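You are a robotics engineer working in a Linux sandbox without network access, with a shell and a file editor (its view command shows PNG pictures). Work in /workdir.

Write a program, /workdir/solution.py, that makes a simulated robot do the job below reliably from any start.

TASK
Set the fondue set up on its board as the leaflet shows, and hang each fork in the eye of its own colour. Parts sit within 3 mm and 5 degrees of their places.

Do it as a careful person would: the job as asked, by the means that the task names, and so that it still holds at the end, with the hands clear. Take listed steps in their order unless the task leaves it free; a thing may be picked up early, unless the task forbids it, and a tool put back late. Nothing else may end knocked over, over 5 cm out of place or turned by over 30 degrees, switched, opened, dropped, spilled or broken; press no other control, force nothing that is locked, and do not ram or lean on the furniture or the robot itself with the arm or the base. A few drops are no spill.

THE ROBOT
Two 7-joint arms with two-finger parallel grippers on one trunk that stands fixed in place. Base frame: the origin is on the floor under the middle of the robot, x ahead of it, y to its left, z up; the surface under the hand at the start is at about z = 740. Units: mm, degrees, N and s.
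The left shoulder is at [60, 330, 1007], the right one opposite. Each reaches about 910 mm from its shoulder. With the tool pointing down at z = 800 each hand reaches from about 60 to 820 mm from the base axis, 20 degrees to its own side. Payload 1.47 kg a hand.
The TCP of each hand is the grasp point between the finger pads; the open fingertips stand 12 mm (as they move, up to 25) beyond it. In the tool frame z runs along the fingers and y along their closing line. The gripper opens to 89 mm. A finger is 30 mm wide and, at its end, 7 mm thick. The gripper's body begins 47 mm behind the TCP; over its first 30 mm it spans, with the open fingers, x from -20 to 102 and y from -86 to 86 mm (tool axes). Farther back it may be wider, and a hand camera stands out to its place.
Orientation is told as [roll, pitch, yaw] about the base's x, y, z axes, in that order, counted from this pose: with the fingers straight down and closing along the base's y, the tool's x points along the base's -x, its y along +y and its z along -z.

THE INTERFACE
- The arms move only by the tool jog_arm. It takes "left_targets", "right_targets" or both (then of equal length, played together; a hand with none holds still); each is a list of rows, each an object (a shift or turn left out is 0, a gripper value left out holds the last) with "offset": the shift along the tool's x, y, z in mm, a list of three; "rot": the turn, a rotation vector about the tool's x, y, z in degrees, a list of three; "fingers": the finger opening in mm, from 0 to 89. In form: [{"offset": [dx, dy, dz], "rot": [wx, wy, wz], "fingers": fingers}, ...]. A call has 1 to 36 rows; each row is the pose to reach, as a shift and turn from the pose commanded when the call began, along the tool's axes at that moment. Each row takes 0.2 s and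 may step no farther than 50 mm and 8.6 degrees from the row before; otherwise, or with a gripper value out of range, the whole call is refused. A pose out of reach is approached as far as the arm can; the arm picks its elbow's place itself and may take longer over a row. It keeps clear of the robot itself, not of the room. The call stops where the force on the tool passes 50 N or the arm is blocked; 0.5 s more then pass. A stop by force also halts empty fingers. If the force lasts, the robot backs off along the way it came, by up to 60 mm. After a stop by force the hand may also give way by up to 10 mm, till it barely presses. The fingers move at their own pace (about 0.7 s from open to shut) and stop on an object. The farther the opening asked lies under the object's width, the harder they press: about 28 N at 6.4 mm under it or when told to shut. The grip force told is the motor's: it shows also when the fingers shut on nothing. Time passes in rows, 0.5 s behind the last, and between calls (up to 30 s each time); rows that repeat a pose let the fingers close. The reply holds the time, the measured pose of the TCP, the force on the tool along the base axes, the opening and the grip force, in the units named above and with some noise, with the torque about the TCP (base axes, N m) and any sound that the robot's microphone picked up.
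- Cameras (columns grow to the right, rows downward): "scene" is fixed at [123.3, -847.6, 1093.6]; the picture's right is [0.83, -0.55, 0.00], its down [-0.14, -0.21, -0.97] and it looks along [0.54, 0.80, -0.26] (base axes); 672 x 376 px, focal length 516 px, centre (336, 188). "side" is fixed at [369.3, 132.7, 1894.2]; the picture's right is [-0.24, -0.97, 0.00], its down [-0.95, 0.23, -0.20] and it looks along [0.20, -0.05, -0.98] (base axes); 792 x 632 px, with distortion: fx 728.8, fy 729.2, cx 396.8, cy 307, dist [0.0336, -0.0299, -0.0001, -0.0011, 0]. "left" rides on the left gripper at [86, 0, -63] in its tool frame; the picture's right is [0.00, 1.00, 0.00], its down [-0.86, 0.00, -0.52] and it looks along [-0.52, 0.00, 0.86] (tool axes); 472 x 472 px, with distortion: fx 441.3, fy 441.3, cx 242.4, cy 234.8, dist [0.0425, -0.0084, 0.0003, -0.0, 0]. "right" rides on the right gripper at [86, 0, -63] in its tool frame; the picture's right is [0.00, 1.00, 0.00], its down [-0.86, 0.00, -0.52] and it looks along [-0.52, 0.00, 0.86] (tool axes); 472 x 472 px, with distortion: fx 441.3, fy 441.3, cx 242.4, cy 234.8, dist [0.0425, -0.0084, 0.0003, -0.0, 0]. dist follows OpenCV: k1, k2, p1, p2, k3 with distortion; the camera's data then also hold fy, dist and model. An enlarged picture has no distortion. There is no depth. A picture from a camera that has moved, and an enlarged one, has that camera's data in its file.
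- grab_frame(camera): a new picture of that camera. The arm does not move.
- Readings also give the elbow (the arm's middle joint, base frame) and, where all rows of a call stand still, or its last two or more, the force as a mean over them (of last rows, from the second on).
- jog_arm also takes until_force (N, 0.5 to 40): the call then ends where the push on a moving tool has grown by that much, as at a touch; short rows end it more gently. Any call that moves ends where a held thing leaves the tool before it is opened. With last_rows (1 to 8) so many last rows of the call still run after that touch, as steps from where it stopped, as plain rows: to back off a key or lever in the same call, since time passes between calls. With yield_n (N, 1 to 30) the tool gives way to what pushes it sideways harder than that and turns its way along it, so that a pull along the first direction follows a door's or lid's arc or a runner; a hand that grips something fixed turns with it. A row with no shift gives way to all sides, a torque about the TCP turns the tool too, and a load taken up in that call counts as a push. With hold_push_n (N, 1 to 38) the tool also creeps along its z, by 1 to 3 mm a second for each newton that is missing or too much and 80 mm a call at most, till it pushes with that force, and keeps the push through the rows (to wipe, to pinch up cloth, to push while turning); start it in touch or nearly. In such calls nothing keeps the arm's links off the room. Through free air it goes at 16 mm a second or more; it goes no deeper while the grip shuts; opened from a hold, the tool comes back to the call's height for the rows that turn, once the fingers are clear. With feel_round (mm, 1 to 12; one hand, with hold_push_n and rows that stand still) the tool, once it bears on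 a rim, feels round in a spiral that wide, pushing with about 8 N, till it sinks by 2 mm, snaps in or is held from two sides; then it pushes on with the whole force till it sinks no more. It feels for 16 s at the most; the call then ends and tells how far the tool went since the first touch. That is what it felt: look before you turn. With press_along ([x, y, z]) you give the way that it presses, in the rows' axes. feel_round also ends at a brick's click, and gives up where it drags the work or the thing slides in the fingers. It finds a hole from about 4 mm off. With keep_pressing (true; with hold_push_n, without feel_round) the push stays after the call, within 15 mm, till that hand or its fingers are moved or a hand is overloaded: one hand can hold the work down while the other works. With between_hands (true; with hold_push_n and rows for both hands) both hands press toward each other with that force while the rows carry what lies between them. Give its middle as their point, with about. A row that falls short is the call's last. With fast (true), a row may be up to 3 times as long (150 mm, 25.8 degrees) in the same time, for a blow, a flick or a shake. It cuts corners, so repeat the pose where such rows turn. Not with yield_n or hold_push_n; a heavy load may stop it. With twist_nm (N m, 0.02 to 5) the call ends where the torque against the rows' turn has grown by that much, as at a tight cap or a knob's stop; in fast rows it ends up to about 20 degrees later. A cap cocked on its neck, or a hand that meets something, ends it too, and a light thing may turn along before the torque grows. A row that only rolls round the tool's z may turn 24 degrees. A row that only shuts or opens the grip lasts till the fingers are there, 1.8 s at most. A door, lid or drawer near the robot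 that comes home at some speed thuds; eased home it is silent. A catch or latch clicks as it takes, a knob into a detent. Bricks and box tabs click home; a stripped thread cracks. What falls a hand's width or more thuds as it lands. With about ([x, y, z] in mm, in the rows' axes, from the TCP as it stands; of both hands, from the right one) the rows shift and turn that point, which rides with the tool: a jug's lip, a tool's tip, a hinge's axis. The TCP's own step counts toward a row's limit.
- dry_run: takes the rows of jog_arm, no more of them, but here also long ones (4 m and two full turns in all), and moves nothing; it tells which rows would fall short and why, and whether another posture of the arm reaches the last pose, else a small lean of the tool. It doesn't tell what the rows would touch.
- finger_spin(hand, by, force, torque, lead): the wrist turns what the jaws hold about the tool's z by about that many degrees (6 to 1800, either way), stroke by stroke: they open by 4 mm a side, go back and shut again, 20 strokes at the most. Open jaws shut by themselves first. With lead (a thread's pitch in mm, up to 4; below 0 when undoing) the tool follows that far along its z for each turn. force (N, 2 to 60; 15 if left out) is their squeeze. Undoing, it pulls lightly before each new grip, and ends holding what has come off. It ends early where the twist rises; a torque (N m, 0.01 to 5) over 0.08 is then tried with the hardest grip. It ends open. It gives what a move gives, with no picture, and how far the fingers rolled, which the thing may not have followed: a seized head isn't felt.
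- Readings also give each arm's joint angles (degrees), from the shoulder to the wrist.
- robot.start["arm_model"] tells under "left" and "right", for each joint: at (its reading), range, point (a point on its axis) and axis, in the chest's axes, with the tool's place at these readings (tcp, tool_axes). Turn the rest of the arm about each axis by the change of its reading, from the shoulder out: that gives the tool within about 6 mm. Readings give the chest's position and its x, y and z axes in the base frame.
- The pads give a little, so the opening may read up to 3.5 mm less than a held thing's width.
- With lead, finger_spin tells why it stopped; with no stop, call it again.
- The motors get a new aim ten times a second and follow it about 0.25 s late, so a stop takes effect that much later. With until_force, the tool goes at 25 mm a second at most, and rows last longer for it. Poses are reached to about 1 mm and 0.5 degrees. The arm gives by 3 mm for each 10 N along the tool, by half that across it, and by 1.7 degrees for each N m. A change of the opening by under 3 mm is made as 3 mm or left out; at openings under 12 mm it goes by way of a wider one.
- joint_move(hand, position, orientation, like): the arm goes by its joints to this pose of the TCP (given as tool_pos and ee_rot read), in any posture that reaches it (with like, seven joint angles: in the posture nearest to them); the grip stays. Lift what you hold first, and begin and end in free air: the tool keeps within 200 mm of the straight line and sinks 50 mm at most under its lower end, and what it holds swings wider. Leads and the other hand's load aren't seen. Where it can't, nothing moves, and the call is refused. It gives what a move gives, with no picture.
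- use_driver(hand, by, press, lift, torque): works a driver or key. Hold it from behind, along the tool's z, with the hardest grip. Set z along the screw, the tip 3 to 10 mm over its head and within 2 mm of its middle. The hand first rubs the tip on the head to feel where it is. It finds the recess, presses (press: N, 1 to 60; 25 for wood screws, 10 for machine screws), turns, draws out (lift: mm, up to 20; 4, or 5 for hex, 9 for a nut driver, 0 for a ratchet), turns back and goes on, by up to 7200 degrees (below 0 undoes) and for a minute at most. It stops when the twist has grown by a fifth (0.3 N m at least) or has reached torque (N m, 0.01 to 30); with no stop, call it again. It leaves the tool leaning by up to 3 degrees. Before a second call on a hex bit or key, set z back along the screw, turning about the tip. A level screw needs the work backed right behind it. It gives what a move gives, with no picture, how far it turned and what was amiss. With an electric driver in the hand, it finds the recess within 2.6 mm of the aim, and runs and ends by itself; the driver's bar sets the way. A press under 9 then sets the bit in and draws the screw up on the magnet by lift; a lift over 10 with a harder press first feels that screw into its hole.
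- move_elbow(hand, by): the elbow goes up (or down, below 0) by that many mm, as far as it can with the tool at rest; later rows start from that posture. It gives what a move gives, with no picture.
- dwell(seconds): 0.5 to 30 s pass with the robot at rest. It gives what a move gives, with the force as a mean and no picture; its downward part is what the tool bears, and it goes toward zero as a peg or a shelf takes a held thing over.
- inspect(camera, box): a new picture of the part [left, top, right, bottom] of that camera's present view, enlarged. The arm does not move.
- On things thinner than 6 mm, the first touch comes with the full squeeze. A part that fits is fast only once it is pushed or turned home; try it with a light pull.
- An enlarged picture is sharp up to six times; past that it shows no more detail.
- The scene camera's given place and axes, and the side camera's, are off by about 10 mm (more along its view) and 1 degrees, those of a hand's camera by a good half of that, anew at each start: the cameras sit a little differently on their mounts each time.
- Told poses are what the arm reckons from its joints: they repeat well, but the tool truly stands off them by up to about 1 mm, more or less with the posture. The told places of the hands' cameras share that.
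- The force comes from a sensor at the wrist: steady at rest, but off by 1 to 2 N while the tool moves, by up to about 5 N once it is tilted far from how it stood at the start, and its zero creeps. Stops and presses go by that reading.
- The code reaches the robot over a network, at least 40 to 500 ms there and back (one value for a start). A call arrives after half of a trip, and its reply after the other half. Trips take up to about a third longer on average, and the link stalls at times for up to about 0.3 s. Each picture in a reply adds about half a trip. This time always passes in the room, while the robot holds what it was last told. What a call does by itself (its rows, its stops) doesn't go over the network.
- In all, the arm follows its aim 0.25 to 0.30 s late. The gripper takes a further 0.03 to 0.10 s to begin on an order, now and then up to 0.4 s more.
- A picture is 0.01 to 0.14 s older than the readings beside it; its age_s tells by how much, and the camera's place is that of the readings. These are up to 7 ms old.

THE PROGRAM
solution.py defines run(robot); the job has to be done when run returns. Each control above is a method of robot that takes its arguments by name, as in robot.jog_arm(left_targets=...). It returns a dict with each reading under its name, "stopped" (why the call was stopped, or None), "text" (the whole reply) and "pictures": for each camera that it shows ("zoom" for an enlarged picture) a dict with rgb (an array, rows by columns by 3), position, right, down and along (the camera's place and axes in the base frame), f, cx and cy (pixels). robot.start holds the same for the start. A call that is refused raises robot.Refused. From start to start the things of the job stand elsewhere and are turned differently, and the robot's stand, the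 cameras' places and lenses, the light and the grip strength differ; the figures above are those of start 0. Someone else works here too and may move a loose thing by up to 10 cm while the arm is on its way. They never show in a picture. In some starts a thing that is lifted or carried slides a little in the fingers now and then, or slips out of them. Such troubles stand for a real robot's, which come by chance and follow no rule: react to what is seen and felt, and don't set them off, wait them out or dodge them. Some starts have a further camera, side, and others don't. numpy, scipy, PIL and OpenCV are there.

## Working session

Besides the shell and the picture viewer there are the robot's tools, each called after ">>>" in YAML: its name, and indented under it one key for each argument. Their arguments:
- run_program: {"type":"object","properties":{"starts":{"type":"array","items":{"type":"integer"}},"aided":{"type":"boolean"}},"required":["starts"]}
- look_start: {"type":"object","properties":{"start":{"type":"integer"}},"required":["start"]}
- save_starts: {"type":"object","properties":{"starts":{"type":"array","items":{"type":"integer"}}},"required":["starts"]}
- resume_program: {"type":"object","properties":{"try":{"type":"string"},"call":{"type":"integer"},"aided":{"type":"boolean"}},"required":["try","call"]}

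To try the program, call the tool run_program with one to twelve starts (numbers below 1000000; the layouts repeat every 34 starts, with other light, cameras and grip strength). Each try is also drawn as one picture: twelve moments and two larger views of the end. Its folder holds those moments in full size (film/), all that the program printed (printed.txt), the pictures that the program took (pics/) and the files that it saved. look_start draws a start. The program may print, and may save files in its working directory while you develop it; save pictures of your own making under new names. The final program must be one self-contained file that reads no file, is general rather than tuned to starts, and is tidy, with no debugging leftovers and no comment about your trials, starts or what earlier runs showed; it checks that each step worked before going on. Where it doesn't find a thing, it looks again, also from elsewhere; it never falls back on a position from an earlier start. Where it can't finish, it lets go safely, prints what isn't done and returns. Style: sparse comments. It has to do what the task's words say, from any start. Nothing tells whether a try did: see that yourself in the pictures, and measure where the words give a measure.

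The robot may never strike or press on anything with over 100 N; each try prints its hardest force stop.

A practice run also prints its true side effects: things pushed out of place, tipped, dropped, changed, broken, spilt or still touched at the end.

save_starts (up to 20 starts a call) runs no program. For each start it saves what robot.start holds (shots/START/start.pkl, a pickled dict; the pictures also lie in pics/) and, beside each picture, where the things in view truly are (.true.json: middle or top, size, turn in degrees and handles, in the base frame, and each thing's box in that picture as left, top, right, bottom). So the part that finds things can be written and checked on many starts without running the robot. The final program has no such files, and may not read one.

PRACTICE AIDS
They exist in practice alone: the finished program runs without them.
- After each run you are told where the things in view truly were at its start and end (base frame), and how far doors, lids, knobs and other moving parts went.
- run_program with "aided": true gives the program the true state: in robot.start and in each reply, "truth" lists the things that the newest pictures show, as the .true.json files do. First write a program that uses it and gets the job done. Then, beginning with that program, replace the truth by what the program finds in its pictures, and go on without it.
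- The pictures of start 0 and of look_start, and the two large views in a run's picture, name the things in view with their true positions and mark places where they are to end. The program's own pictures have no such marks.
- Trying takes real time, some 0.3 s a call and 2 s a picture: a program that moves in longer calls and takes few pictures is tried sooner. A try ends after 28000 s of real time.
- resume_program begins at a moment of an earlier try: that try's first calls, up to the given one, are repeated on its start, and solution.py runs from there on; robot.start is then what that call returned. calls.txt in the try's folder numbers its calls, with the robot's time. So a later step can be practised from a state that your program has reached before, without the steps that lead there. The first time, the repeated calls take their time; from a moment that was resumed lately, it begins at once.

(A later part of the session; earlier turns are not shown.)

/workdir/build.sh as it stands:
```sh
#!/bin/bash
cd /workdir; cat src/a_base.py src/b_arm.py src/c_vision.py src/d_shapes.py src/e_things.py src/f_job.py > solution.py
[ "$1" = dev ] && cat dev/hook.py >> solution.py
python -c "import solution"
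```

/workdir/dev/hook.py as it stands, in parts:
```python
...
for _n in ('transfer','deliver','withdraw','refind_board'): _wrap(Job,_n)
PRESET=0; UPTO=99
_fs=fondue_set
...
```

```bash
cd /workdir && sed -n '650,668p' runs/021_start58/calls.txt | cut -c1-130; ./build.sh dev && sed -i 's/^PRESET=0/PRESET=12/' solution.py; cd dev; (OMP_NUM_THREADS=1 timeout 550 python t7.py 'range(0,17)' > o1.txt 2>&1 &); OMP_NUM_THREADS=1 timeout 550 python t7.py 'range(17,34)' > o2.txt 2>&1; sleep 20; cat o1.txt o2.txt | cut -c1-250
```

```text
650 1093.6 s jog_arm
651 1094.6 s jog_arm
652 1096.3 s jog_arm
653 1097.7 s jog_arm
654 1099.6 s joint_move
655 1101.7 s joint_move
656 1103.0 s jog_arm
657 1104.2 s jog_arm
658 1104.2 s grab_frame
659 1106.7 s joint_move
660 1108.4 s joint_move
661 1109.6 s jog_arm
662 1109.6 s grab_frame
663 1113.0 s joint_move
664 1114.8 s joint_move
665 1116.0 s jog_arm
666 1116.0 s grab_frame
667 1119.0 s joint_move
668 1120.5 s joint_move
0 bow:l0/30 tin:l10/30 cov:l12/30 snu:r12/30 1:r24/30 2:r24/30 3:r12/27 rin:l12/25 pot:l18/30 gua:l20/30 gre:r27,30 yel:l27,30 blu:l25,30 red:l27,30 whi:l30,30 pur:r29,30 8s
1 bow:l0/27 tin:l0/30 cov:l0/30 snu:r0/30 1:r12/30 2:r12/30 3:r12/30 rin:l0/24 pot:l18/30 gua:l0/30 gre:r25,30 yel:l27,30 blu:l27,30 red:l27,30 whi:l30,30 pur:r28,30 10s
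2 bow:l12/30 tin:l10/30 cov:l12/30 snu:r12/30 1:r24/30 2:r12/30 3:r12/30 rin:l24/25 pot:l31/30 gua:l20/30 gre:r24,30 yel:l27,25 blu:r24,30 red:r27,30 whi:r15,30 pur:r30,30 7s
3 bow:l0/30 tin:l10/30 cov:l0/30 snu:r12/30 1:r24/30 2:r12/30 3:r12/29 rin:l12/25 pot:l10/27 gua:l20/30 gre:r27,30 yel:l29,29 blu:l27,30 red:l26,29 whi:l30,30 pur:r24,30 8s
4 bow:l0/30 tin:l0/30 cov:l0/30 snu:r12/30 1:r24/30 2:r24/30 3:r12/30 rin:l12/25 pot:l10/30 gua:l0/30 gre:l26,30 yel:l28,30 blu:l28,30 red:l26,30 whi:l30,30 pur:l30,30 10s
5 bow:l0/30 tin:l0/30 cov:l0/30 snu:r0/30 1:r12/30 2:r12/30 3:r12/30 rin:l0/24 pot:l18/30 gua:l0/30 gre:r22,30 yel:r24,30 blu:r20,29 red:r20,30 whi:r26,30 pur:r26,30 9s
6 bow:l0/30 tin:l0/30 cov:l0/30 snu:r24/28 1:l48/30 2:r36/30 3:r24/30 rin:l0/24 pot:l18/30 gua:l10/30 gre:l25,30 yel:l25,30 blu:l28,30 red:l27,30 whi:l30,30 pur:l30,30 9s
7 bow:l0/30 tin:l0/30 cov:l0/30 snu:r36/29 1:r24/30 2:r12/30 3:r12/30 rin:l0/24 pot:l18/30 gua:l10/30 gre:r27,30 yel:l27,30 blu:l25,30 red:r27,30 whi:l30,30 pur:r30,30 8s
8 bow:l0/30 tin:l10/30 cov:l0/30 snu:r0/30 1:r12/30 2:r12/30 3:r12/30 rin:r0/24 pot:l10/30 gua:l10/30 gre:r27,30 yel:r10,30 blu:r14,30 red:r19,30 whi:r22,30 pur:r24,30 10s
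9 bow:l0/29 tin:l0/30 cov:l0/30 snu:r12/30 1:r24/30 2:r12/30 3:r12/30 rin:l12/25 pot:l18/30 gua:l10/30 gre:r27,30 yel:l29,30 blu:l27,30 red:r28,30 whi:l30,30 pur:r28,30 8s
10 bow:l0/29 tin:l0/30 cov:l0/30 snu:r12/30 1:r24/30 2:r12/30 3:r12/30 rin:l12/25 pot:l18/30 gua:l10/30 gre:r29,30 yel:l25,30 blu:l28,30 red:l28,30 whi:l30,30 pur:r30,30 8s
11 bow:l0/28 tin:l0/30 cov:l0/30 snu:r0/30 1:r12/30 2:r12/30 3:r12/30 rin:l12/25 pot:l18/30 gua:l10/30 gre:r14,30 yel:l28,30 blu:l25,30 red:l16,30 whi:l30,30 pur:r24,30 8s
12 bow:l0/26 tin:l0/30 cov:l0/30 snu:r36/30 1:r36/30 2:r24/30 3:r12/30 rin:l0/24 pot:l10/30 gua:l10/30 gre:r16,30 yel:l27,30 blu:l27,30 red:l27,30 whi:l30,30 pur:l30,30 8s
13 bow:l0/30 tin:l10/30 cov:l0/30 snu:r12/30 1:r24/30 2:r12/30 3:r12/30 rin:l12/25 pot(STOP l30):l31/27 gua:l20/30 gre:r27,30 yel:l28,29 blu:r25,30 red:r27,30 whi:r30,30 pur:r30,30 9s
14 bow:l0/30 tin:l0/30 cov:l0/30 snu:r24/30 1:r24/30 2:r24/30 3:r12/30 rin:l0/24 pot:l31/30 gua:l0/30 gre:r27,30 yel:l27,30 blu:r26,30 red:r27,30 whi:l30,30 pur:r25,30 9s
15 bow:l12/30 tin:l20/30 cov:l12/30 snu:r24/30 1:r36/30 2:r24/30 3:r24/30 rin:l24/20 pot:l18/30 gua:l20/30 gre:r26,30 yel:r28,30 blu:r26,30 red:r26,30 whi:r30,30 pur:r30,30 8s
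16 bow:l0/28 tin:l0/30 cov:l0/30 snu:r12/30 1:r24/30 2:r12/30 3:r12/27 rin:l0/24 pot:l31/30 gua:l10/30 gre:r28,30 yel:l28,30 blu:l25,30 red:l28,29 whi:l30,30 pur:r30,30 9s
17 bow:l0/30 tin:l0/30 cov:l0/30 snu:r12/30 1:r12/30 2:r12/30 3:r12/30 rin:l0/24 pot:l10/30 gua:l0/30 gre:r27,30 yel:l25,30 blu:l29,30 red:l28,30 whi:l22,30 pur:r23,30 10s
18 bow:l0/30 tin:l0/30 cov:l0/30 snu:r24/30 1:r24/30 2:r12/30 3:r12/30 rin:l12/25 pot:l18/30 gua:l10/30 gre:r27,30 yel:l27,30 blu:l27,30 red:r27,30 whi:l30,30 pur:r30,30 8s
19 bow:l12/30 tin:l10/30 cov:l12/30 snu:r12/30 1:r24/29 2:r12/30 3:r12/30 rin:l24/25 pot:l18/30 gua:l20/30 gre:r27,30 yel:r24,30 blu:r27,30 red:r27,30 whi:r30,30 pur:r30,30 8s
20 bow:l0/29 tin:l0/30 cov:l0/30 snu:r36/30 1:r24/30 2:r24/30 3:r12/30 rin:l0/24 pot:l18/16 gua:l0/30 gre:r27,30 yel:l27,30 blu:l27,30 red:r24,30 whi:l30,30 pur:r30,30 8s
21 bow:l0/30 tin:l10/30 cov:l0/30 snu:r0/30 1:r12/30 2:r12/30 3:r12/30 rin:l0/24 pot:l18/30 gua:l10/30 gre:r22,30 yel:l28,30 blu:r24,30 red:r26,30 whi:l22,30 pur:r17,30 9s
22 bow:l12/30 tin:l20/30 cov:r12/30 snu:r24/30 1:r24/30 2:r12/30 3:r12/30 rin:l24/25 pot:l31/30 gua:l20/30 pur:r29,30 whi:l27,30 red:r29,30 blu:l30,30 yel:l30,30 gre:r26,30 8s
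23 bow:l0/29 tin:l0/30 cov:l0/30 snu:r36/30 1:r24/30 2:r12/30 3:r12/30 rin:l0/24 pot:l18/30 gua:l0/30 gre:r28,30 yel:l28,30 blu:l24,30 red:l27,30 whi:l30,30 pur:l24,30 9s
24 bow:r0/30 tin:l0/30 cov:l0/30 snu:r24/30 1:r12/30 2:r12/30 3:r12/30 rin:l0/24 pot:l18/30 gua:l0/30 gre:r28,30 yel:l26,30 blu:l26,30 red:l26,30 whi:l30,30 pur:r29,29 10s
25 bow:l0/30 tin:l0/30 cov:l0/30 snu:r0/30 1:r12/30 2:r12/30 3:r12/30 rin:l0/24 pot:l18/30 gua:l0/30 gre:r29,30 yel:l29,30 blu:l27,30 red:r27,30 whi:l22,30 pur:r28,30 10s
26 bow:l0/30 tin:l0/30 cov:l0/30 snu:r36/23 1:r24/30 2:r24/30 3:r12/30 rin:l0/24 pot:l18/30 gua:l10/30 gre:r27,30 yel:r25,30 blu:r29,30 red:r27,30 whi:r30,30 pur:r30,30 8s
27 bow:l0/28 tin:l0/30 cov:l0/30 snu:r24/30 1:r12/29 2:r12/30 3:r12/30 rin:l0/24 pot:l10/22 gua:l10/30 gre:r27,30 yel:l27,30 blu:l25,30 red:r24,30 whi:l30,30 pur:r30,30 8s
28 bow:l0/30 tin:r0/30 cov:r0/30 snu:r36/30 1:r12/30 2:r12/30 3:r12/30 rin:l12/25 pot:l10/30 gua:l20/30 gre:r21,30 yel:l26,30 blu:r20,30 red:r26,30 whi:r13,30 pur:r22,30 10s
29 bow:l0/30 tin:l0/30 cov:l0/30 snu:r24/30 1:r24/26 2:r24/30 3:l24/30 rin:l0/24 pot:l18/30 gua:l0/30 gre:r14,30 yel:l27,30 blu:l27,30 red:l27,30 whi:l30,30 pur:l30,30 9s
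30 bow:l0/30 tin:l0/30 cov:l0/30 snu:r0/30 1:r12/30 2:r12/30 3:r12/30 rin:l0/24 pot:l18/30 gua:l0/30 gre:r20,30 yel:l28,30 blu:l26,30 red:l24,30 whi:l30,30 pur:l29,30 9s
31 bow:l0/30 tin:l0/30 cov:l0/30 snu:r24/30 1:r36/30 2:r24/30 3:r12/30 rin:l12/25 pot(STOP l30):l10/30 gua:l10/30 gre:r28,30 yel:l29,30 blu:l26,30 red:l28,30 whi:l30,30 pur:r30,30 9s
32 bow:l0/26 tin:l0/30 cov:l0/30 snu:r0/30 1:r12/30 2:r12/30 3:r12/30 rin:l0/24 pot:l18/30 gua:l0/30 gre:r24,30 yel:l28,30 blu:l21,30 red:l29,30 whi:l30,30 pur:r16,29 10s
33 bow:l0/30 tin:l10/30 cov:l0/30 snu:r24/30 1:r36/30 2:r24/30 3:r12/29 rin:l0/24 pot:l18/30 gua:l10/30 gre:r27,30 yel:l28,30 blu:l25,30 red:l25,30 whi:l30,30 pur:r30,30 8s
```

>>> resume_program:
  try: "runs/021_start58"
  call: 657
  aided: true

```text
start 58: the program ran to its end; ended at 1156 s after 41 calls; force stops 0; side effects: none; picture: runs/022_start58/film.png
truly, at the start (base frame, mm): fondue board middle [590.0, -5.0, 812.0], turned -89.0 degrees; stove leg middle [705.0, -243.0, 785.0], turned -84.0 degrees; stove leg middle [709.0, -283.0, 785.0], turned -84.0 degrees; stove leg middle [713.0, -323.0, 785.0], turned -84.0 degrees; burner bowl middle [413.0, 81.0, 753.0], turned 56.0 degrees; fuel tin middle [408.0, -65.0, 756.0], turned 85.0 degrees; burner cover middle [404.0, -174.0, 747.0], turned 38.0 degrees; burner snuffer middle [777.0, -478.0, 752.0], turned 157.0 degrees; stove ring middle [420.0, 231.0, 756.0], turned -93.0 degrees; fondue pot middle [618.0, 493.0, 775.0], turned -131.0 degrees; splash guard middle [642.0, 249.0, 753.0], turned -84.0 degrees; red fondue fork middle [554.0, -346.0, 761.0], turned -99.0 degrees; yellow fondue fork middle [569.0, -246.0, 761.0], turned -99.0 degrees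; green fondue fork middle [543.0, -414.0, 761.0], turned -99.0 degrees; blue fondue fork middle [559.0, -313.0, 761.0], turned -99.0 degrees; white fondue fork middle [564.0, -279.0, 761.0], turned -99.0 degrees
truly, at the end (base frame, mm): fondue board middle [590.0, -5.0, 812.0], turned -89.0 degrees; stove leg middle [639.0, -82.0, 800.0], turned -71.0 degrees; stove leg middle [709.0, -283.0, 785.0], turned -90.0 degrees; stove leg middle [758.0, 23.0, 746.0], turned -144.0 degrees; burner bowl middle [589.0, 58.0, 773.0], turned 60.0 degrees; fuel tin middle [591.0, 59.0, 780.0], turned 106.0 degrees; burner cover middle [592.0, 59.0, 793.0], turned 69.0 degrees; burner snuffer middle [592.0, 60.0, 806.0], turned 142.0 degrees; stove ring middle [599.0, 58.0, 782.0], turned -89.0 degrees; fondue pot middle [448.0, -14.0, 776.0], turned -63.0 degrees; splash guard middle [590.0, 57.0, 799.0], turned -136.0 degrees; red fondue fork middle [554.0, -346.0, 761.0], turned -99.0 degrees; yellow fondue fork middle [624.0, -122.0, 862.0], turned 125.0 degrees; green fondue fork middle [622.0, -86.0, 862.0], turned 98.0 degrees; blue fondue fork middle [591.0, -68.0, 862.0], turned 131.0 degrees; white fondue fork middle [564.0, -279.0, 761.0], turned -99.0 degrees
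[39]   SETBACK board in calibrate: the right camera's views of the board disagre 
Stopped: the right camera's views of the board disagree
Not done: everything
rss 426 time 1156
```

View /workdir/runs/022_start58/film.png

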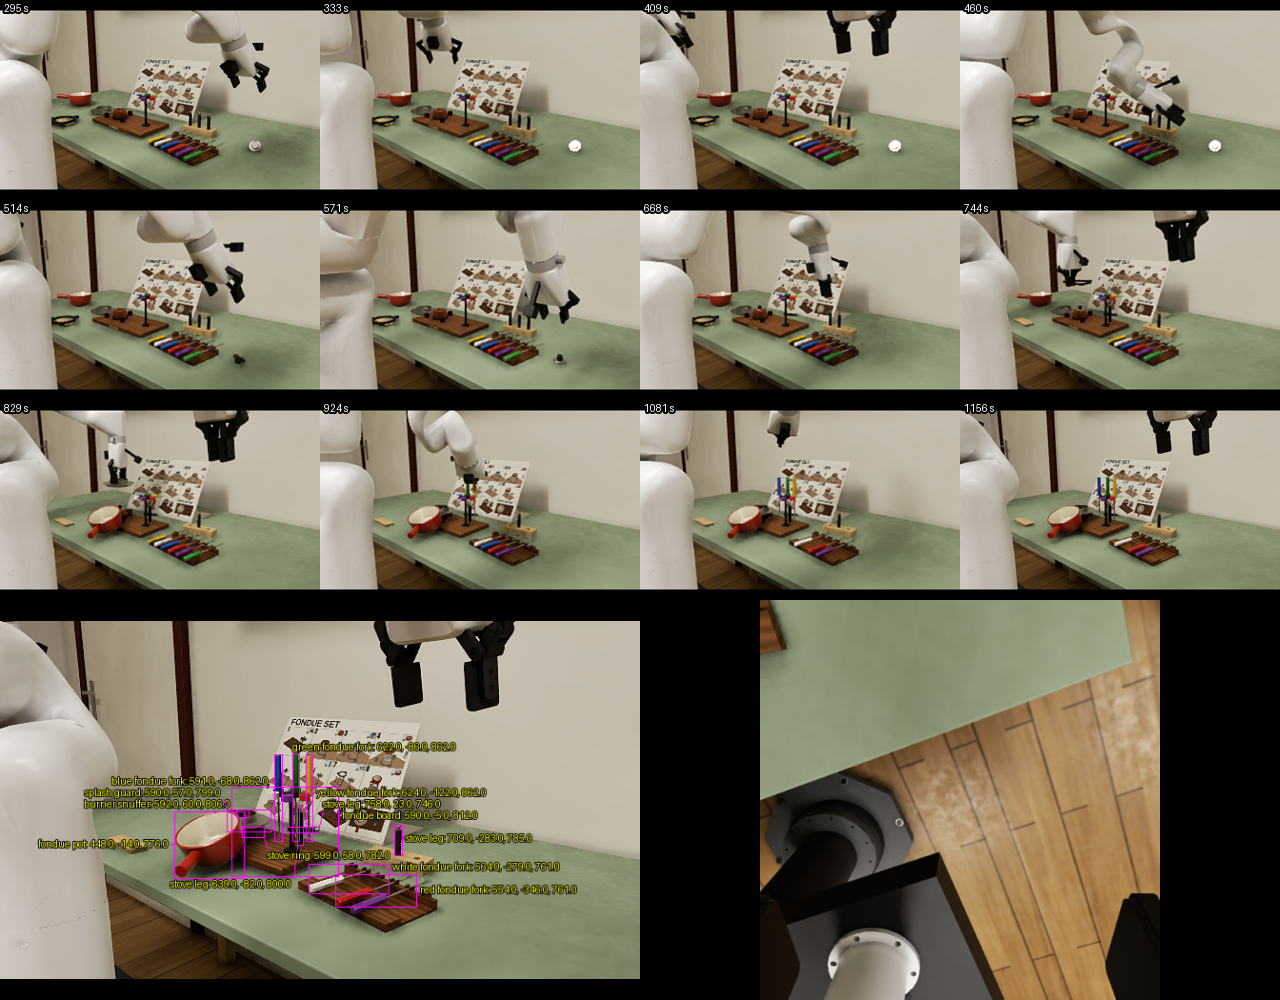

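```bash
cd /workdir; head -3 runs/022_start58/calls.txt; wc -l runs/022_start58/calls.txt; for n in 182 250 300 360 400 500 650; do echo "$(grep "^$n " runs/021_start58/calls.txt) | $(grep "^$n " runs/022_start58/calls.txt)"; done; cat runs/022_start58/out.txt | cut -c1-200
```

```text
1 3.1 s joint_move
2 6.2 s joint_move
3 7.4 s jog_arm
698 runs/022_start58/calls.txt
182 296.0 s jog_arm | 182 296.0 s jog_arm
250 418.4 s jog_arm | 250 418.4 s jog_arm
300 509.0 s jog_arm | 300 509.0 s jog_arm
360 625.3 s jog_arm | 360 624.4 s jog_arm
400 690.2 s jog_arm | 400 693.5 s jog_arm
500 861.1 s jog_arm | 500 860.0 s jog_arm
650 1093.6 s jog_arm | 650 1089.7 s jog_arm
[27 1132s] board found [ 588.7 -101.8  740. ] -89.0 err[-3.   3.2  0. ] 0.55/0.98 0.26/0.42 0.37/1.00 0.04/0.46
[30 1140s] board found [ 588.4 -102.8  740. ] -88.9 err[-3.3  2.2  0. ] 0.49/0.96 0.46/0.96
[33 1143s] board found [ 588.6 -102.6  740. ] -88.8 err[-3.2  2.4  0. ] 0.49/0.96 0.46/0.96
[36 1147s] board found [ 588.5 -102.6  740. ] -88.9 err[-3.2  2.4  0. ] 0.49/0.97 0.47/0.96
[39 1150s] board found [ 588.5 -102.6  740. ] -88.9 err[-3.2  2.4  0. ] 0.49/0.97 0.47/0.96
[39 1150s]   SETBACK board in calibrate: the right camera's views of the board disagre 
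```

```bash
cd /workdir && ./build.sh dev && grep -n "^PRESET" solution.py && cp -r src dev/src_v3 && cat > dev/chk.py <<'E'
# reads pasted end-truth? no: summarises out.txt of runs
import sys,glob,re
for r in sorted(glob.glob(sys.argv[1])):
    L=open(r+'/out.txt').read().split('\n')
    print(r[-14:],'slid',sum('SLID' in l for l in L),'setbacks',sum('SETBACK' in l for l in L),'examines',sum('examine' in l for l in L),'verifyF',[l.split('verify ')[1].split(' False')[0] for l in L if 'verify' in l and 'False' in l])
E
```

```text
1967:PRESET=0; UPTO=99
```

>>> run_program:
  starts: [67,68,69,70,71,72]
  aided: true

```text
start 67: the program ran to its end; ended at 857 s after 438 calls; force stops 0; side effects: none; picture: runs/023_start67/film.png
truly, at the start (base frame, mm): fondue board middle [671.0, 44.0, 812.0], turned -93.0 degrees; stove leg middle [741.0, -190.0, 785.0], turned -90.0 degrees; stove leg middle [741.0, -230.0, 785.0], turned -90.0 degrees; stove leg middle [741.0, -270.0, 785.0], turned -90.0 degrees; burner bowl middle [512.0, 179.0, 753.0], turned -60.0 degrees; fuel tin middle [437.0, -253.0, 756.0], turned -127.0 degrees; burner cover middle [464.0, -26.0, 747.0], turned 69.0 degrees; burner snuffer middle [649.0, -411.0, 752.0], turned 4.0 degrees; stove ring middle [528.0, 337.0, 756.0], turned -89.0 degrees; fondue pot middle [704.0, 521.0, 775.0], turned -105.0 degrees; splash guard middle [756.0, 324.0, 753.0], turned -84.0 degrees; red fondue fork middle [590.0, -277.0, 761.0], turned -82.0 degrees; yellow fondue fork middle [577.0, -176.0, 761.0], turned -82.0 degrees; green fondue fork middle [599.0, -345.0, 761.0], turned -82.0 degrees; blue fondue fork middle [586.0, -244.0, 761.0], turned -82.0 degrees; white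 fondue fork middle [581.0, -210.0, 761.0], turned -82.0 degrees
truly, at the end (base frame, mm): fondue board middle [671.0, 44.0, 812.0], turned -93.0 degrees; stove leg middle [645.0, 161.0, 800.0], turned -61.0 degrees; stove leg middle [735.0, 103.0, 800.0], turned -66.0 degrees; stove leg middle [640.0, 53.0, 800.0], turned -91.0 degrees; burner bowl middle [674.0, 105.0, 773.0], turned -62.0 degrees; fuel tin middle [674.0, 105.0, 780.0], turned -90.0 degrees; burner cover middle [674.0, 105.0, 793.0], turned 90.0 degrees; burner snuffer middle [674.0, 105.0, 806.0], turned 47.0 degrees; stove ring middle [683.0, 105.0, 834.0], turned -93.0 degrees; fondue pot middle [643.0, 105.0, 864.0], turned -90.0 degrees; splash guard middle [674.0, 105.0, 901.0], turned -103.0 degrees; red fondue fork middle [664.0, -92.0, 862.0], turned 112.0 degrees; yellow fondue fork middle [697.0, -77.0, 862.0], turned 112.0 degrees; green fondue fork middle [698.0, -40.0, 862.0], turned 100.0 degrees; blue fondue fork middle [668.0, -20.0, 862.0], turned 117.0 degrees; white fondue fork middle [636.0, -38.0, 862.0], turned 117.0 degrees
The fondue set is up.
rss 482 time 857

start 68: the program ran to its end; ended at 960 s after 499 calls; force stops 0; side effects: none; picture: runs/023_start68/film.png
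truly, at the start (base frame, mm): fondue board middle [680.0, -10.0, 812.0], turned -87.0 degrees; stove leg middle [733.0, -222.0, 785.0], turned -72.0 degrees; stove leg middle [745.0, -260.0, 785.0], turned -72.0 degrees; stove leg middle [757.0, -298.0, 785.0], turned -72.0 degrees; burner bowl middle [453.0, 136.0, 753.0], turned -83.0 degrees; fuel tin middle [519.0, -90.0, 756.0], turned 99.0 degrees; burner cover middle [447.0, 3.0, 747.0], turned -14.0 degrees; burner snuffer middle [751.0, -472.0, 752.0], turned 34.0 degrees; stove ring middle [484.0, 261.0, 756.0], turned -94.0 degrees; fondue pot middle [589.0, 451.0, 775.0], turned -74.0 degrees; splash guard middle [694.0, 250.0, 753.0], turned -104.0 degrees; red fondue fork middle [531.0, -314.0, 761.0], turned -93.0 degrees; yellow fondue fork middle [537.0, -213.0, 761.0], turned -93.0 degrees; green fondue fork middle [528.0, -382.0, 761.0], turned -93.0 degrees; blue fondue fork middle [533.0, -280.0, 761.0], turned -93.0 degrees; white fondue fork middle [535.0, -247.0, 761.0], turned -93.0 degrees
truly, at the end (base frame, mm): fondue board middle [680.0, -10.0, 812.0], turned -87.0 degrees; stove leg middle [739.0, 55.0, 800.0], turned -53.0 degrees; stove leg middle [643.0, 104.0, 800.0], turned -41.0 degrees; stove leg middle [649.0, -4.0, 800.0], turned -76.0 degrees; burner bowl middle [676.0, 52.0, 773.0], turned -21.0 degrees; fuel tin middle [677.0, 52.0, 780.0], turned 176.0 degrees; burner cover middle [677.0, 51.0, 793.0], turned 12.0 degrees; burner snuffer middle [678.0, 52.0, 806.0], turned 77.0 degrees; stove ring middle [687.0, 52.0, 834.0], turned -87.0 degrees; fondue pot middle [647.0, 49.0, 864.0], turned -86.0 degrees; splash guard middle [676.0, 51.0, 901.0], turned -120.0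 degrees; red fondue fork middle [687.0, -146.0, 862.0], turned 91.0 degrees; yellow fondue fork middle [717.0, -126.0, 862.0], turned 122.0 degrees; green fondue fork middle [717.0, -90.0, 862.0], turned 125.0 degrees; blue fondue fork middle [684.0, -74.0, 862.0], turned 127.0 degrees; white fondue fork middle [654.0, -93.0, 862.0], turned 112.0 degrees
[105]   SETBACK look burner_cover in pick: the fingers met something 7 mm short of it 
[135]   found burner cover loose rel [ 100.1 -229.1  -46. ] lean 0.0 yaw 86.6 err[-1.2 -0.4 -0. ] 
[327]   SETBACK look green_fork in pick: the right hand fell short by 33 mm and 0 degr 
[341]   found green fork loose rel [ 273.4 -261.6 -159. ] lean 90.0 yaw 83.3 err[-0.4 -0.2 -0. ] 
The fondue set is up.
rss 486 time 959

start 69: the program ran to its end; ended at 927 s after 454 calls; force stops 0; side effects: none; picture: runs/023_start69/film.png
truly, at the start (base frame, mm): fondue board middle [547.0, 43.0, 812.0], turned -92.0 degrees; stove leg middle [618.0, -180.0, 785.0], turned -63.0 degrees; stove leg middle [636.0, -216.0, 785.0], turned -63.0 degrees; stove leg middle [654.0, -252.0, 785.0], turned -63.0 degrees; burner bowl middle [338.0, 67.0, 753.0], turned 159.0 degrees; fuel tin middle [316.0, -130.0, 756.0], turned 5.0 degrees; burner cover middle [380.0, -40.0, 747.0], turned 74.0 degrees; burner snuffer middle [648.0, -346.0, 752.0], turned 32.0 degrees; stove ring middle [457.0, 346.0, 756.0], turned -77.0 degrees; fondue pot middle [575.0, 557.0, 775.0], turned -168.0 degrees; splash guard middle [677.0, 342.0, 753.0], turned -12.0 degrees; red fondue fork middle [451.0, -312.0, 761.0], turned -102.0 degrees; yellow fondue fork middle [473.0, -212.0, 761.0], turned -102.0 degrees; green fondue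 fork middle [437.0, -378.0, 761.0], turned -102.0 degrees; blue fondue fork middle [459.0, -279.0, 761.0], turned -102.0 degrees; white fondue fork middle [466.0, -245.0, 761.0], turned -102.0 degrees
truly, at the end (base frame, mm): fondue board middle [547.0, 43.0, 812.0], turned -92.0 degrees; stove leg middle [610.0, 103.0, 800.0], turned -40.0 degrees; stove leg middle [519.0, 160.0, 800.0], turned -28.0 degrees; stove leg middle [516.0, 52.0, 800.0], turned -61.0 degrees; burner bowl middle [549.0, 104.0, 773.0], turned 178.0 degrees; fuel tin middle [550.0, 104.0, 780.0], turned 42.0 degrees; burner cover middle [550.0, 104.0, 793.0], turned 98.0 degrees; burner snuffer middle [549.0, 105.0, 806.0], turned 75.0 degrees; stove ring middle [558.0, 104.0, 834.0], turned -92.0 degrees; fondue pot middle [519.0, 104.0, 865.0], turned -91.0 degrees; splash guard middle [549.0, 104.0, 902.0], turned -39.0 degrees; red fondue fork middle [543.0, -93.0, 862.0], turned 116.0 degrees; yellow fondue fork middle [575.0, -76.0, 862.0], turned 131.0 degrees; green fondue fork middle [576.0, -40.0, 862.0], turned 120.0 degrees; blue fondue fork middle [545.0, -21.0, 862.0], turned 122.0 degrees; white fondue fork middle [514.0, -38.0, 862.0], turned 123.0 degrees
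The fondue set is up.
rss 485 time 927

start 70: the program ran to its end; ended at 1089 s after 489 calls; force stops 0; side effects: none; picture: runs/023_start70/film.png
truly, at the start (base frame, mm): fondue board middle [679.0, -60.0, 812.0], turned -87.0 degrees; stove leg middle [758.0, -285.0, 785.0], turned -94.0 degrees; stove leg middle [755.0, -325.0, 785.0], turned -94.0 degrees; stove leg middle [752.0, -365.0, 785.0], turned -94.0 degrees; burner bowl middle [400.0, -62.0, 753.0], turned 59.0 degrees; fuel tin middle [491.0, 8.0, 756.0], turned 99.0 degrees; burner cover middle [524.0, -126.0, 747.0], turned -2.0 degrees; burner snuffer middle [671.0, -505.0, 752.0], turned -142.0 degrees; stove ring middle [504.0, 207.0, 756.0], turned -54.0 degrees; fondue pot middle [688.0, 434.0, 775.0], turned 173.0 degrees; splash guard middle [683.0, 213.0, 753.0], turned -92.0 degrees; red fondue fork middle [523.0, -403.0, 761.0], turned -87.0 degrees; yellow fondue fork middle [518.0, -301.0, 761.0], turned -87.0 degrees; green fondue fork middle [526.0, -471.0, 761.0], turned -87.0 degrees; blue fondue fork middle [521.0, -369.0, 761.0], turned -87.0 degrees; white fondue fork middle [519.0, -335.0, 761.0], turned -87.0 degrees
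truly, at the end (base frame, mm): fondue board middle [679.0, -60.0, 812.0], turned -87.0 degrees; stove leg middle [738.0, 6.0, 800.0], turned -131.0 degrees; stove leg middle [648.0, -53.0, 800.0], turned -100.0 degrees; stove leg middle [642.0, 54.0, 800.0], turned -58.0 degrees; burner bowl middle [676.0, 1.0, 773.0], turned 80.0 degrees; fuel tin middle [676.0, 1.0, 780.0], turned 108.0 degrees; burner cover middle [677.0, 2.0, 793.0], turned 15.0 degrees; burner snuffer middle [677.0, 3.0, 806.0], turned -99.0 degrees; stove ring middle [686.0, 3.0, 834.0], turned -87.0 degrees; fondue pot middle [646.0, 2.0, 865.0], turned -86.0 degrees; splash guard middle [676.0, 1.0, 902.0], turned -110.0 degrees; red fondue fork middle [688.0, -196.0, 862.0], turned 87.0 degrees; yellow fondue fork middle [718.0, -176.0, 862.0], turned 118.0 degrees; green fondue fork middle [716.0, -141.0, 862.0], turned 91.0 degrees; blue fondue fork middle [683.0, -124.0, 862.0], turned 123.0 degrees; white fondue fork middle [654.0, -143.0, 862.0], turned 122.0 degrees
[306]    [stopped] left the tool moved [ 83.   5. 160.] gap 0.0
[306]   SETBACK look yellow_fork in transfer: slip 
[320]   found yellow fork loose rel [ 113.8 -197.3 -139.4] lean 74.6 yaw 89.1 err[ 1.9 -0.3 15.6] 
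[415]    [stopped] left the tool moved [22. -2. 80.] gap 0.0
[415]   SETBACK look white_fork in transfer: slip 
[429]   found white fork loose rel [ 186.3 -203.5 -159. ] lean 90.0 yaw 90.3 err[-0.8 -0.2 -0. ] 
The fondue set is up.
rss 498 time 1089

start 71: the program ran to its end; ended at 933 s after 444 calls; force stops 0; side effects: none; picture: runs/023_start71/film.png
truly, at the start (base frame, mm): fondue board middle [660.0, -50.0, 812.0], turned -90.0 degrees; stove leg middle [722.0, -305.0, 785.0], turned -96.0 degrees; stove leg middle [717.0, -345.0, 785.0], turned -96.0 degrees; stove leg middle [713.0, -384.0, 785.0], turned -96.0 degrees; burner bowl middle [495.0, -41.0, 753.0], turned 170.0 degrees; fuel tin middle [455.0, -179.0, 756.0], turned -111.0 degrees; burner cover middle [495.0, 59.0, 747.0], turned -7.0 degrees; burner snuffer middle [749.0, -563.0, 752.0], turned 147.0 degrees; stove ring middle [484.0, 214.0, 756.0], turned -88.0 degrees; fondue pot middle [641.0, 409.0, 775.0], turned 96.0 degrees; splash guard middle [709.0, 235.0, 753.0], turned -86.0 degrees; red fondue fork middle [556.0, -360.0, 761.0], turned -102.0 degrees; yellow fondue fork middle [577.0, -260.0, 761.0], turned -102.0 degrees; green fondue fork middle [541.0, -426.0, 761.0], turned -102.0 degrees; blue fondue fork middle [563.0, -327.0, 761.0], turned -102.0 degrees; white fondue fork middle [570.0, -294.0, 761.0], turned -102.0 degrees
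truly, at the end (base frame, mm): fondue board middle [660.0, -50.0, 812.0], turned -90.0 degrees; stove leg middle [629.0, -42.0, 800.0], turned -102.0 degrees; stove leg middle [629.0, 66.0, 800.0], turned -60.0 degrees; stove leg middle [722.0, 13.0, 800.0], turned -64.0 degrees; burner bowl middle [660.0, 12.0, 773.0], turned -117.0 degrees; fuel tin middle [661.0, 12.0, 780.0], turned -27.0 degrees; burner cover middle [660.0, 11.0, 793.0], turned 5.0 degrees; burner snuffer middle [660.0, 12.0, 806.0], turned -164.0 degrees; stove ring middle [670.0, 12.0, 834.0], turned -90.0 degrees; fondue pot middle [629.0, 12.0, 864.0], turned -88.0 degrees; splash guard middle [660.0, 11.0, 901.0], turned -106.0 degrees; red fondue fork middle [661.0, -186.0, 862.0], turned 118.0 degrees; yellow fondue fork middle [691.0, -169.0, 862.0], turned 119.0 degrees; green fondue fork middle [691.0, -132.0, 862.0], turned 107.0 degrees; blue fondue fork middle [660.0, -113.0, 862.0], turned 110.0 degrees; white fondue fork middle [629.0, -131.0, 862.0], turned 124.0 degrees
[106]   SETBACK look burner_cover in pick: the fingers closed to 0 mm 
[120]   found burner cover loose rel [ -57.1 -242.1  -46. ] lean 0.0 yaw 89.8 err[ 0.2  0.8 -0. ] 
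The fondue set is up.
rss 499 time 932

start 72: the program ran to its end; ended at 1135 s after 546 calls; force stops 0; side effects: none; picture: runs/023_start72/film.png
truly, at the start (base frame, mm): fondue board middle [572.0, 97.0, 812.0], turned -91.0 degrees; stove leg middle [653.0, -138.0, 785.0], turned -77.0 degrees; stove leg middle [661.0, -177.0, 785.0], turned -77.0 degrees; stove leg middle [670.0, -216.0, 785.0], turned -77.0 degrees; burner bowl middle [387.0, 148.0, 753.0], turned -118.0 degrees; fuel tin middle [375.0, 1.0, 756.0], turned 94.0 degrees; burner cover middle [333.0, -143.0, 747.0], turned 39.0 degrees; burner snuffer middle [457.0, -409.0, 752.0], turned 133.0 degrees; stove ring middle [367.0, 350.0, 756.0], turned -91.0 degrees; fondue pot middle [501.0, 582.0, 775.0], turned 126.0 degrees; splash guard middle [577.0, 375.0, 753.0], turned -95.0 degrees; red fondue fork middle [509.0, -221.0, 761.0], turned -84.0 degrees; yellow fondue fork middle [499.0, -119.0, 761.0], turned -84.0 degrees; green fondue fork middle [516.0, -288.0, 761.0], turned -84.0 degrees; blue fondue fork middle [506.0, -187.0, 761.0], turned -84.0 degrees; white fondue fork middle [502.0, -153.0, 761.0], turned -84.0 degrees
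truly, at the end (base frame, mm): fondue board middle [572.0, 97.0, 812.0], turned -91.0 degrees; stove leg middle [635.0, 157.0, 800.0], turned -57.0 degrees; stove leg middle [543.0, 213.0, 800.0], turned -40.0 degrees; stove leg middle [540.0, 105.0, 800.0], turned -75.0 degrees; burner bowl middle [573.0, 159.0, 773.0], turned -108.0 degrees; fuel tin middle [573.0, 158.0, 780.0], turned 120.0 degrees; burner cover middle [573.0, 159.0, 793.0], turned 81.0 degrees; burner snuffer middle [574.0, 159.0, 806.0], turned -172.0 degrees; stove ring middle [583.0, 158.0, 834.0], turned -91.0 degrees; fondue pot middle [543.0, 158.0, 864.0], turned -91.0 degrees; splash guard middle [574.0, 158.0, 901.0], turned -118.0 degrees; red fondue fork middle [569.0, -40.0, 862.0], turned 105.0 degrees; yellow fondue fork middle [601.0, -23.0, 862.0], turned 135.0 degrees; green fondue fork middle [603.0, 12.0, 862.0], turned 107.0 degrees; blue fondue fork middle [571.0, 32.0, 862.0], turned 140.0 degrees; white fondue fork middle [540.0, 14.0, 862.0], turned 141.0 degrees
[213]   lower hover stove_ring HIGH 17.5 [0.4, 0.7, 0.3]
[336]   SETBACK look yellow_fork in pick: the right hand fell short by 26 mm and 0 degr 
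[348]   found yellow fork loose rel [ 108.1 -157.9 -159. ] lean 90.0 yaw 98.1 err[-1.1 -2.1  0. ] 
[362]   SETBACK sight yellow_fork in sight: it cannot be made out between the pads 0.59/1.00 0.41/1.00
[369]   set down yellow fork [ 442.8 -124.6  761. ] lean 90
[382]   found yellow fork loose rel [ 105.7 -158.4 -159. ] lean 90.0 yaw 98.2 err[-1.5  0.3  0. ] 
[396]   SETBACK sight yellow_fork in sight: it cannot be made out between the pads 0.70/1.00 0.43/1.00
[403]   set down yellow fork [ 443.7 -123.8  761. ] lean 90
[416]   found yellow fork loose rel [ 105.2 -157.6 -159. ] lean 90.0 yaw 98.0 err[-1.6 -1.2  0. ] 
The fondue set is up.
rss 496 time 1134
```

```bash
cd /workdir && ls runs/023_start72; python dev/chk.py 'runs/023*'; grep -n -B7 -A3 "SETBACK\|HIGH" runs/023_start72/out.txt | cut -c1-190; grep -n -B4 -A3 "SETBACK" runs/023_start68/out.txt runs/023_start71/out.txt -h | cut -c1-190
```

```text
calls.txt
film
film.png
log.pkl
out.txt
pics
printed.txt
solution.py
ns/023_start67 slid 1 setbacks 0 examines 1 verifyF []
ns/023_start68 slid 1 setbacks 2 examines 4 verifyF ['leg 2']
ns/023_start69 slid 1 setbacks 0 examines 1 verifyF []
ns/023_start70 slid 3 setbacks 2 examines 4 verifyF ['leg 1']
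ns/023_start71 slid 2 setbacks 1 examines 2 verifyF []
ns/023_start72 slid 4 setbacks 3 examines 6 verifyF ['stove ring']
60-[197 406s]   verify leg 3 True 0.56/1.00 0.67/0.87 0.67/0.87 [-0.4 -1.3  0. ] err[ 0.1 -0.6  0. ]
61-[197 406s] stove ring right tilt 24 margin 27
62-[201 414s]   confirm 0.51/0.93 err[-0.2 -1.8  0. ]
63-[203 417s]   confirm 0.42/0.94 err[-0.3 -0.3  0. ]
64-[206 424s]   picked gap 14.5 force 27.9
65-[209 431s]   sight 0.09/0.67 0.18/0.85 0.62/1.00 held moved [-3.7 -7.  -5.1  9.7 -5.3 -4.1] SLID board [-1.4 -0.9] 0.8 err[ 1.5 -2.1  0. ]
66-[211 434s]   sight 0.15/0.88 0.27/0.86 0.67/1.00 held moved [ 1.1  1.2  6.3 -4.7  0.9 -0. ] SLID board [-1.2 -0.3] 0.8 err[ 1.7 -1.4  0. ]
67:[213 438s]   lower hover stove_ring HIGH 17.5 [0.4, 0.7, 0.3]
68-[216 441s]   sight 0.35/0.86 0.43/0.87 0.79/1.00 held moved [ 0.6 -0.4 -4.5  0.4  0.2 -1.4] SLID board [-1.3 -0.5] 0.8 err[ 1.6 -1.7  0. ]
69-[219 449s]   lower 4.6 [0.3, 0.8, -0.4]
70-[222 453s]   verify stove ring False 0.75/1.00 0.49/0.87 0.53/0.86 False 
--
95-[307 632s]   sight 0.77/1.00 0.72/1.00 0.70/1.00 held moved [ 1.6  0.9  1.  -0.3  0.1  0. ]  board [-3.  -1.3] 0.8 err[-2.2 -2.9  0. ]
96-[310 637s]   sight 0.77/1.00 0.64/1.00 0.71/1.00 held moved [-0.   0.   0.   0.1  0.   0.1]  board [-2.6 -2. ] 0.9 err[-1.8 -3.6 -0. ]
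97-[314 654s]   lower -0.2 [2.3, 0.6, -0.8]
98-[317 657s]   verify green fork True 0.60/1.00 0.60/1.00 0.60/1.00 [1.2 1.1 0. ] err[-2.7 -1.6 58. ]
99-[322 666s] board found [571.2  -4.5 740. ] -91.5 err[ 1.  -1.6  0. ] 0.42/1.00
100-[328 677s] yellow fork right tilt 30 margin 27
101-[335 692s]   confirm 0.75/1.00 0.69/1.00 err[-2.4 -0.6  0. ]
102:[336 694s]   SETBACK look yellow_fork in pick: the right hand fell short by 26 mm and 0 degr 
103-[348 717s]   examine yellow fork 6 [ 442. -127.  761.] e0.76 p1.00 lean 90 err[-1.1 -2.1  0. ] 
104-[348 717s]   found yellow fork loose rel [ 108.1 -157.9 -159. ] lean 90.0 yaw 98.1 err[-1.1 -2.1  0. ] 
105-[348 717s] yellow fork right tilt 34 margin 28
106-[353 729s]   confirm 0.71/1.00 err[ 0.6 -1.   0. ]
107-[355 732s]   confirm 0.70/1.00 err[1.  0.4 0. ]
108-[358 739s]   picked gap 12.8 force 27.5
109:[362 745s]   SETBACK sight yellow_fork in sight: it cannot be made out between the pads 0.59/1.00 0.41/1.00
110-[369 765s]   set down yellow fork [ 442.8 -124.6  761. ] lean 90
111-[382 788s]   examine yellow fork 6 [ 443. -126.  761.] e0.71 p1.00 lean 90 err[-1.5  0.3  0. ] 
112-[382 788s]   found yellow fork loose rel [ 105.7 -158.4 -159. ] lean 90.0 yaw 98.2 err[-1.5  0.3  0. ] 
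113-[382 788s] yellow fork right tilt 34 margin 23
114-[387 801s]   confirm 0.71/1.00 err[0.8 0.1 0. ]
115-[389 803s]   confirm 0.71/1.00 err[1.8 1.2 0. ]
116-[392 810s]   picked gap 12.8 force 27.9
117:[396 817s]   SETBACK sight yellow_fork in sight: it cannot be made out between the pads 0.70/1.00 0.43/1.00
118-[403 836s]   set down yellow fork [ 443.7 -123.8  761. ] lean 90
119-[416 860s]   examine yellow fork 6 [ 442. -125.  761.] e0.71 p1.00 lean 90 err[-1.6 -1.2  0. ] 
120-[416 860s]   found yellow fork loose rel [ 105.2 -157.6 -159. ] lean 90.0 yaw 98.0 err[-1.6 -1.2  0. ] 
20-[97 200s]   verify fuel tin True 0.68/1.00 0.96/1.00 0.96/1.00 [-0.7  0.6  0. ] err[-0.8 -1.2 -0. ]
21-[97 200s] burner cover left tilt 0 margin 30
22-[101 206s]   confirm 0.92/0.82 err[-0.4  0.   0. ]
23-[103 208s]   confirm 0.90/0.88 err[-1.  -0.4  0. ]
24:[105 214s]   SETBACK look burner_cover in pick: the fingers met something 7 mm short of it 
25-[135 252s]   examine burner cover 4 [453. -62. 744.] e0.98 p1.00 lean 0 err[-1.2 -0.4 -0. ] 
26-[135 252s]   found burner cover loose rel [ 100.1 -229.1  -46. ] lean 0.0 yaw 86.6 err[-1.2 -0.4 -0. ] 
27-[135 252s] burner cover left tilt 12 margin 30
--
92-[308 590s]   lower 0.5 [0.0, -0.1, 0.5]
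93-[311 594s]   verify splash guard True 0.84/1.00 0.75/0.87 0.75/0.87 [-0.2 -0.2  0. ] err[-0.6  0.3  1. ]
94-[311 594s] green fork right tilt 38 margin 19
95-[326 612s]   confirm 0.72/1.00 err[-0.1 -0.3  0. ]
96:[327 614s]   SETBACK look green_fork in pick: the right hand fell short by 33 mm and 0 degr 
97-[341 640s]   examine green fork 6 [ 469. -379.  767.] e0.80 p1.00 lean 90 err[-0.4 -0.2 -0. ] 
98-[341 640s]   found green fork loose rel [ 273.4 -261.6 -159. ] lean 90.0 yaw 83.3 err[-0.4 -0.2 -0. ] 
99-[341 640s] green fork right tilt 30 margin 9
--
20-[97 210s]   verify fuel tin True 0.72/1.00 0.96/1.00 0.96/1.00 [-0.5  0.9  0. ] err[-0.5 -0.9  0. ]
21-[97 210s] burner cover left tilt 12 margin 30
22-[101 217s]   confirm 0.94/0.96 err[-0.5  0.3  0. ]
23-[103 220s]   confirm 0.83/0.96 err[-0.7  0.6  0. ]
24:[106 227s]   SETBACK look burner_cover in pick: the fingers closed to 0 mm 
25-[120 253s]   examine burner cover 4 [417.  68. 744.] e0.96 p0.98 lean 0 err[ 0.2  0.8 -0. ] 
26-[120 253s]   found burner cover loose rel [ -57.1 -242.1  -46. ] lean 0.0 yaw 89.8 err[ 0.2  0.8 -0. ] 
27-[120 253s] burner cover left tilt 12 margin 30
```

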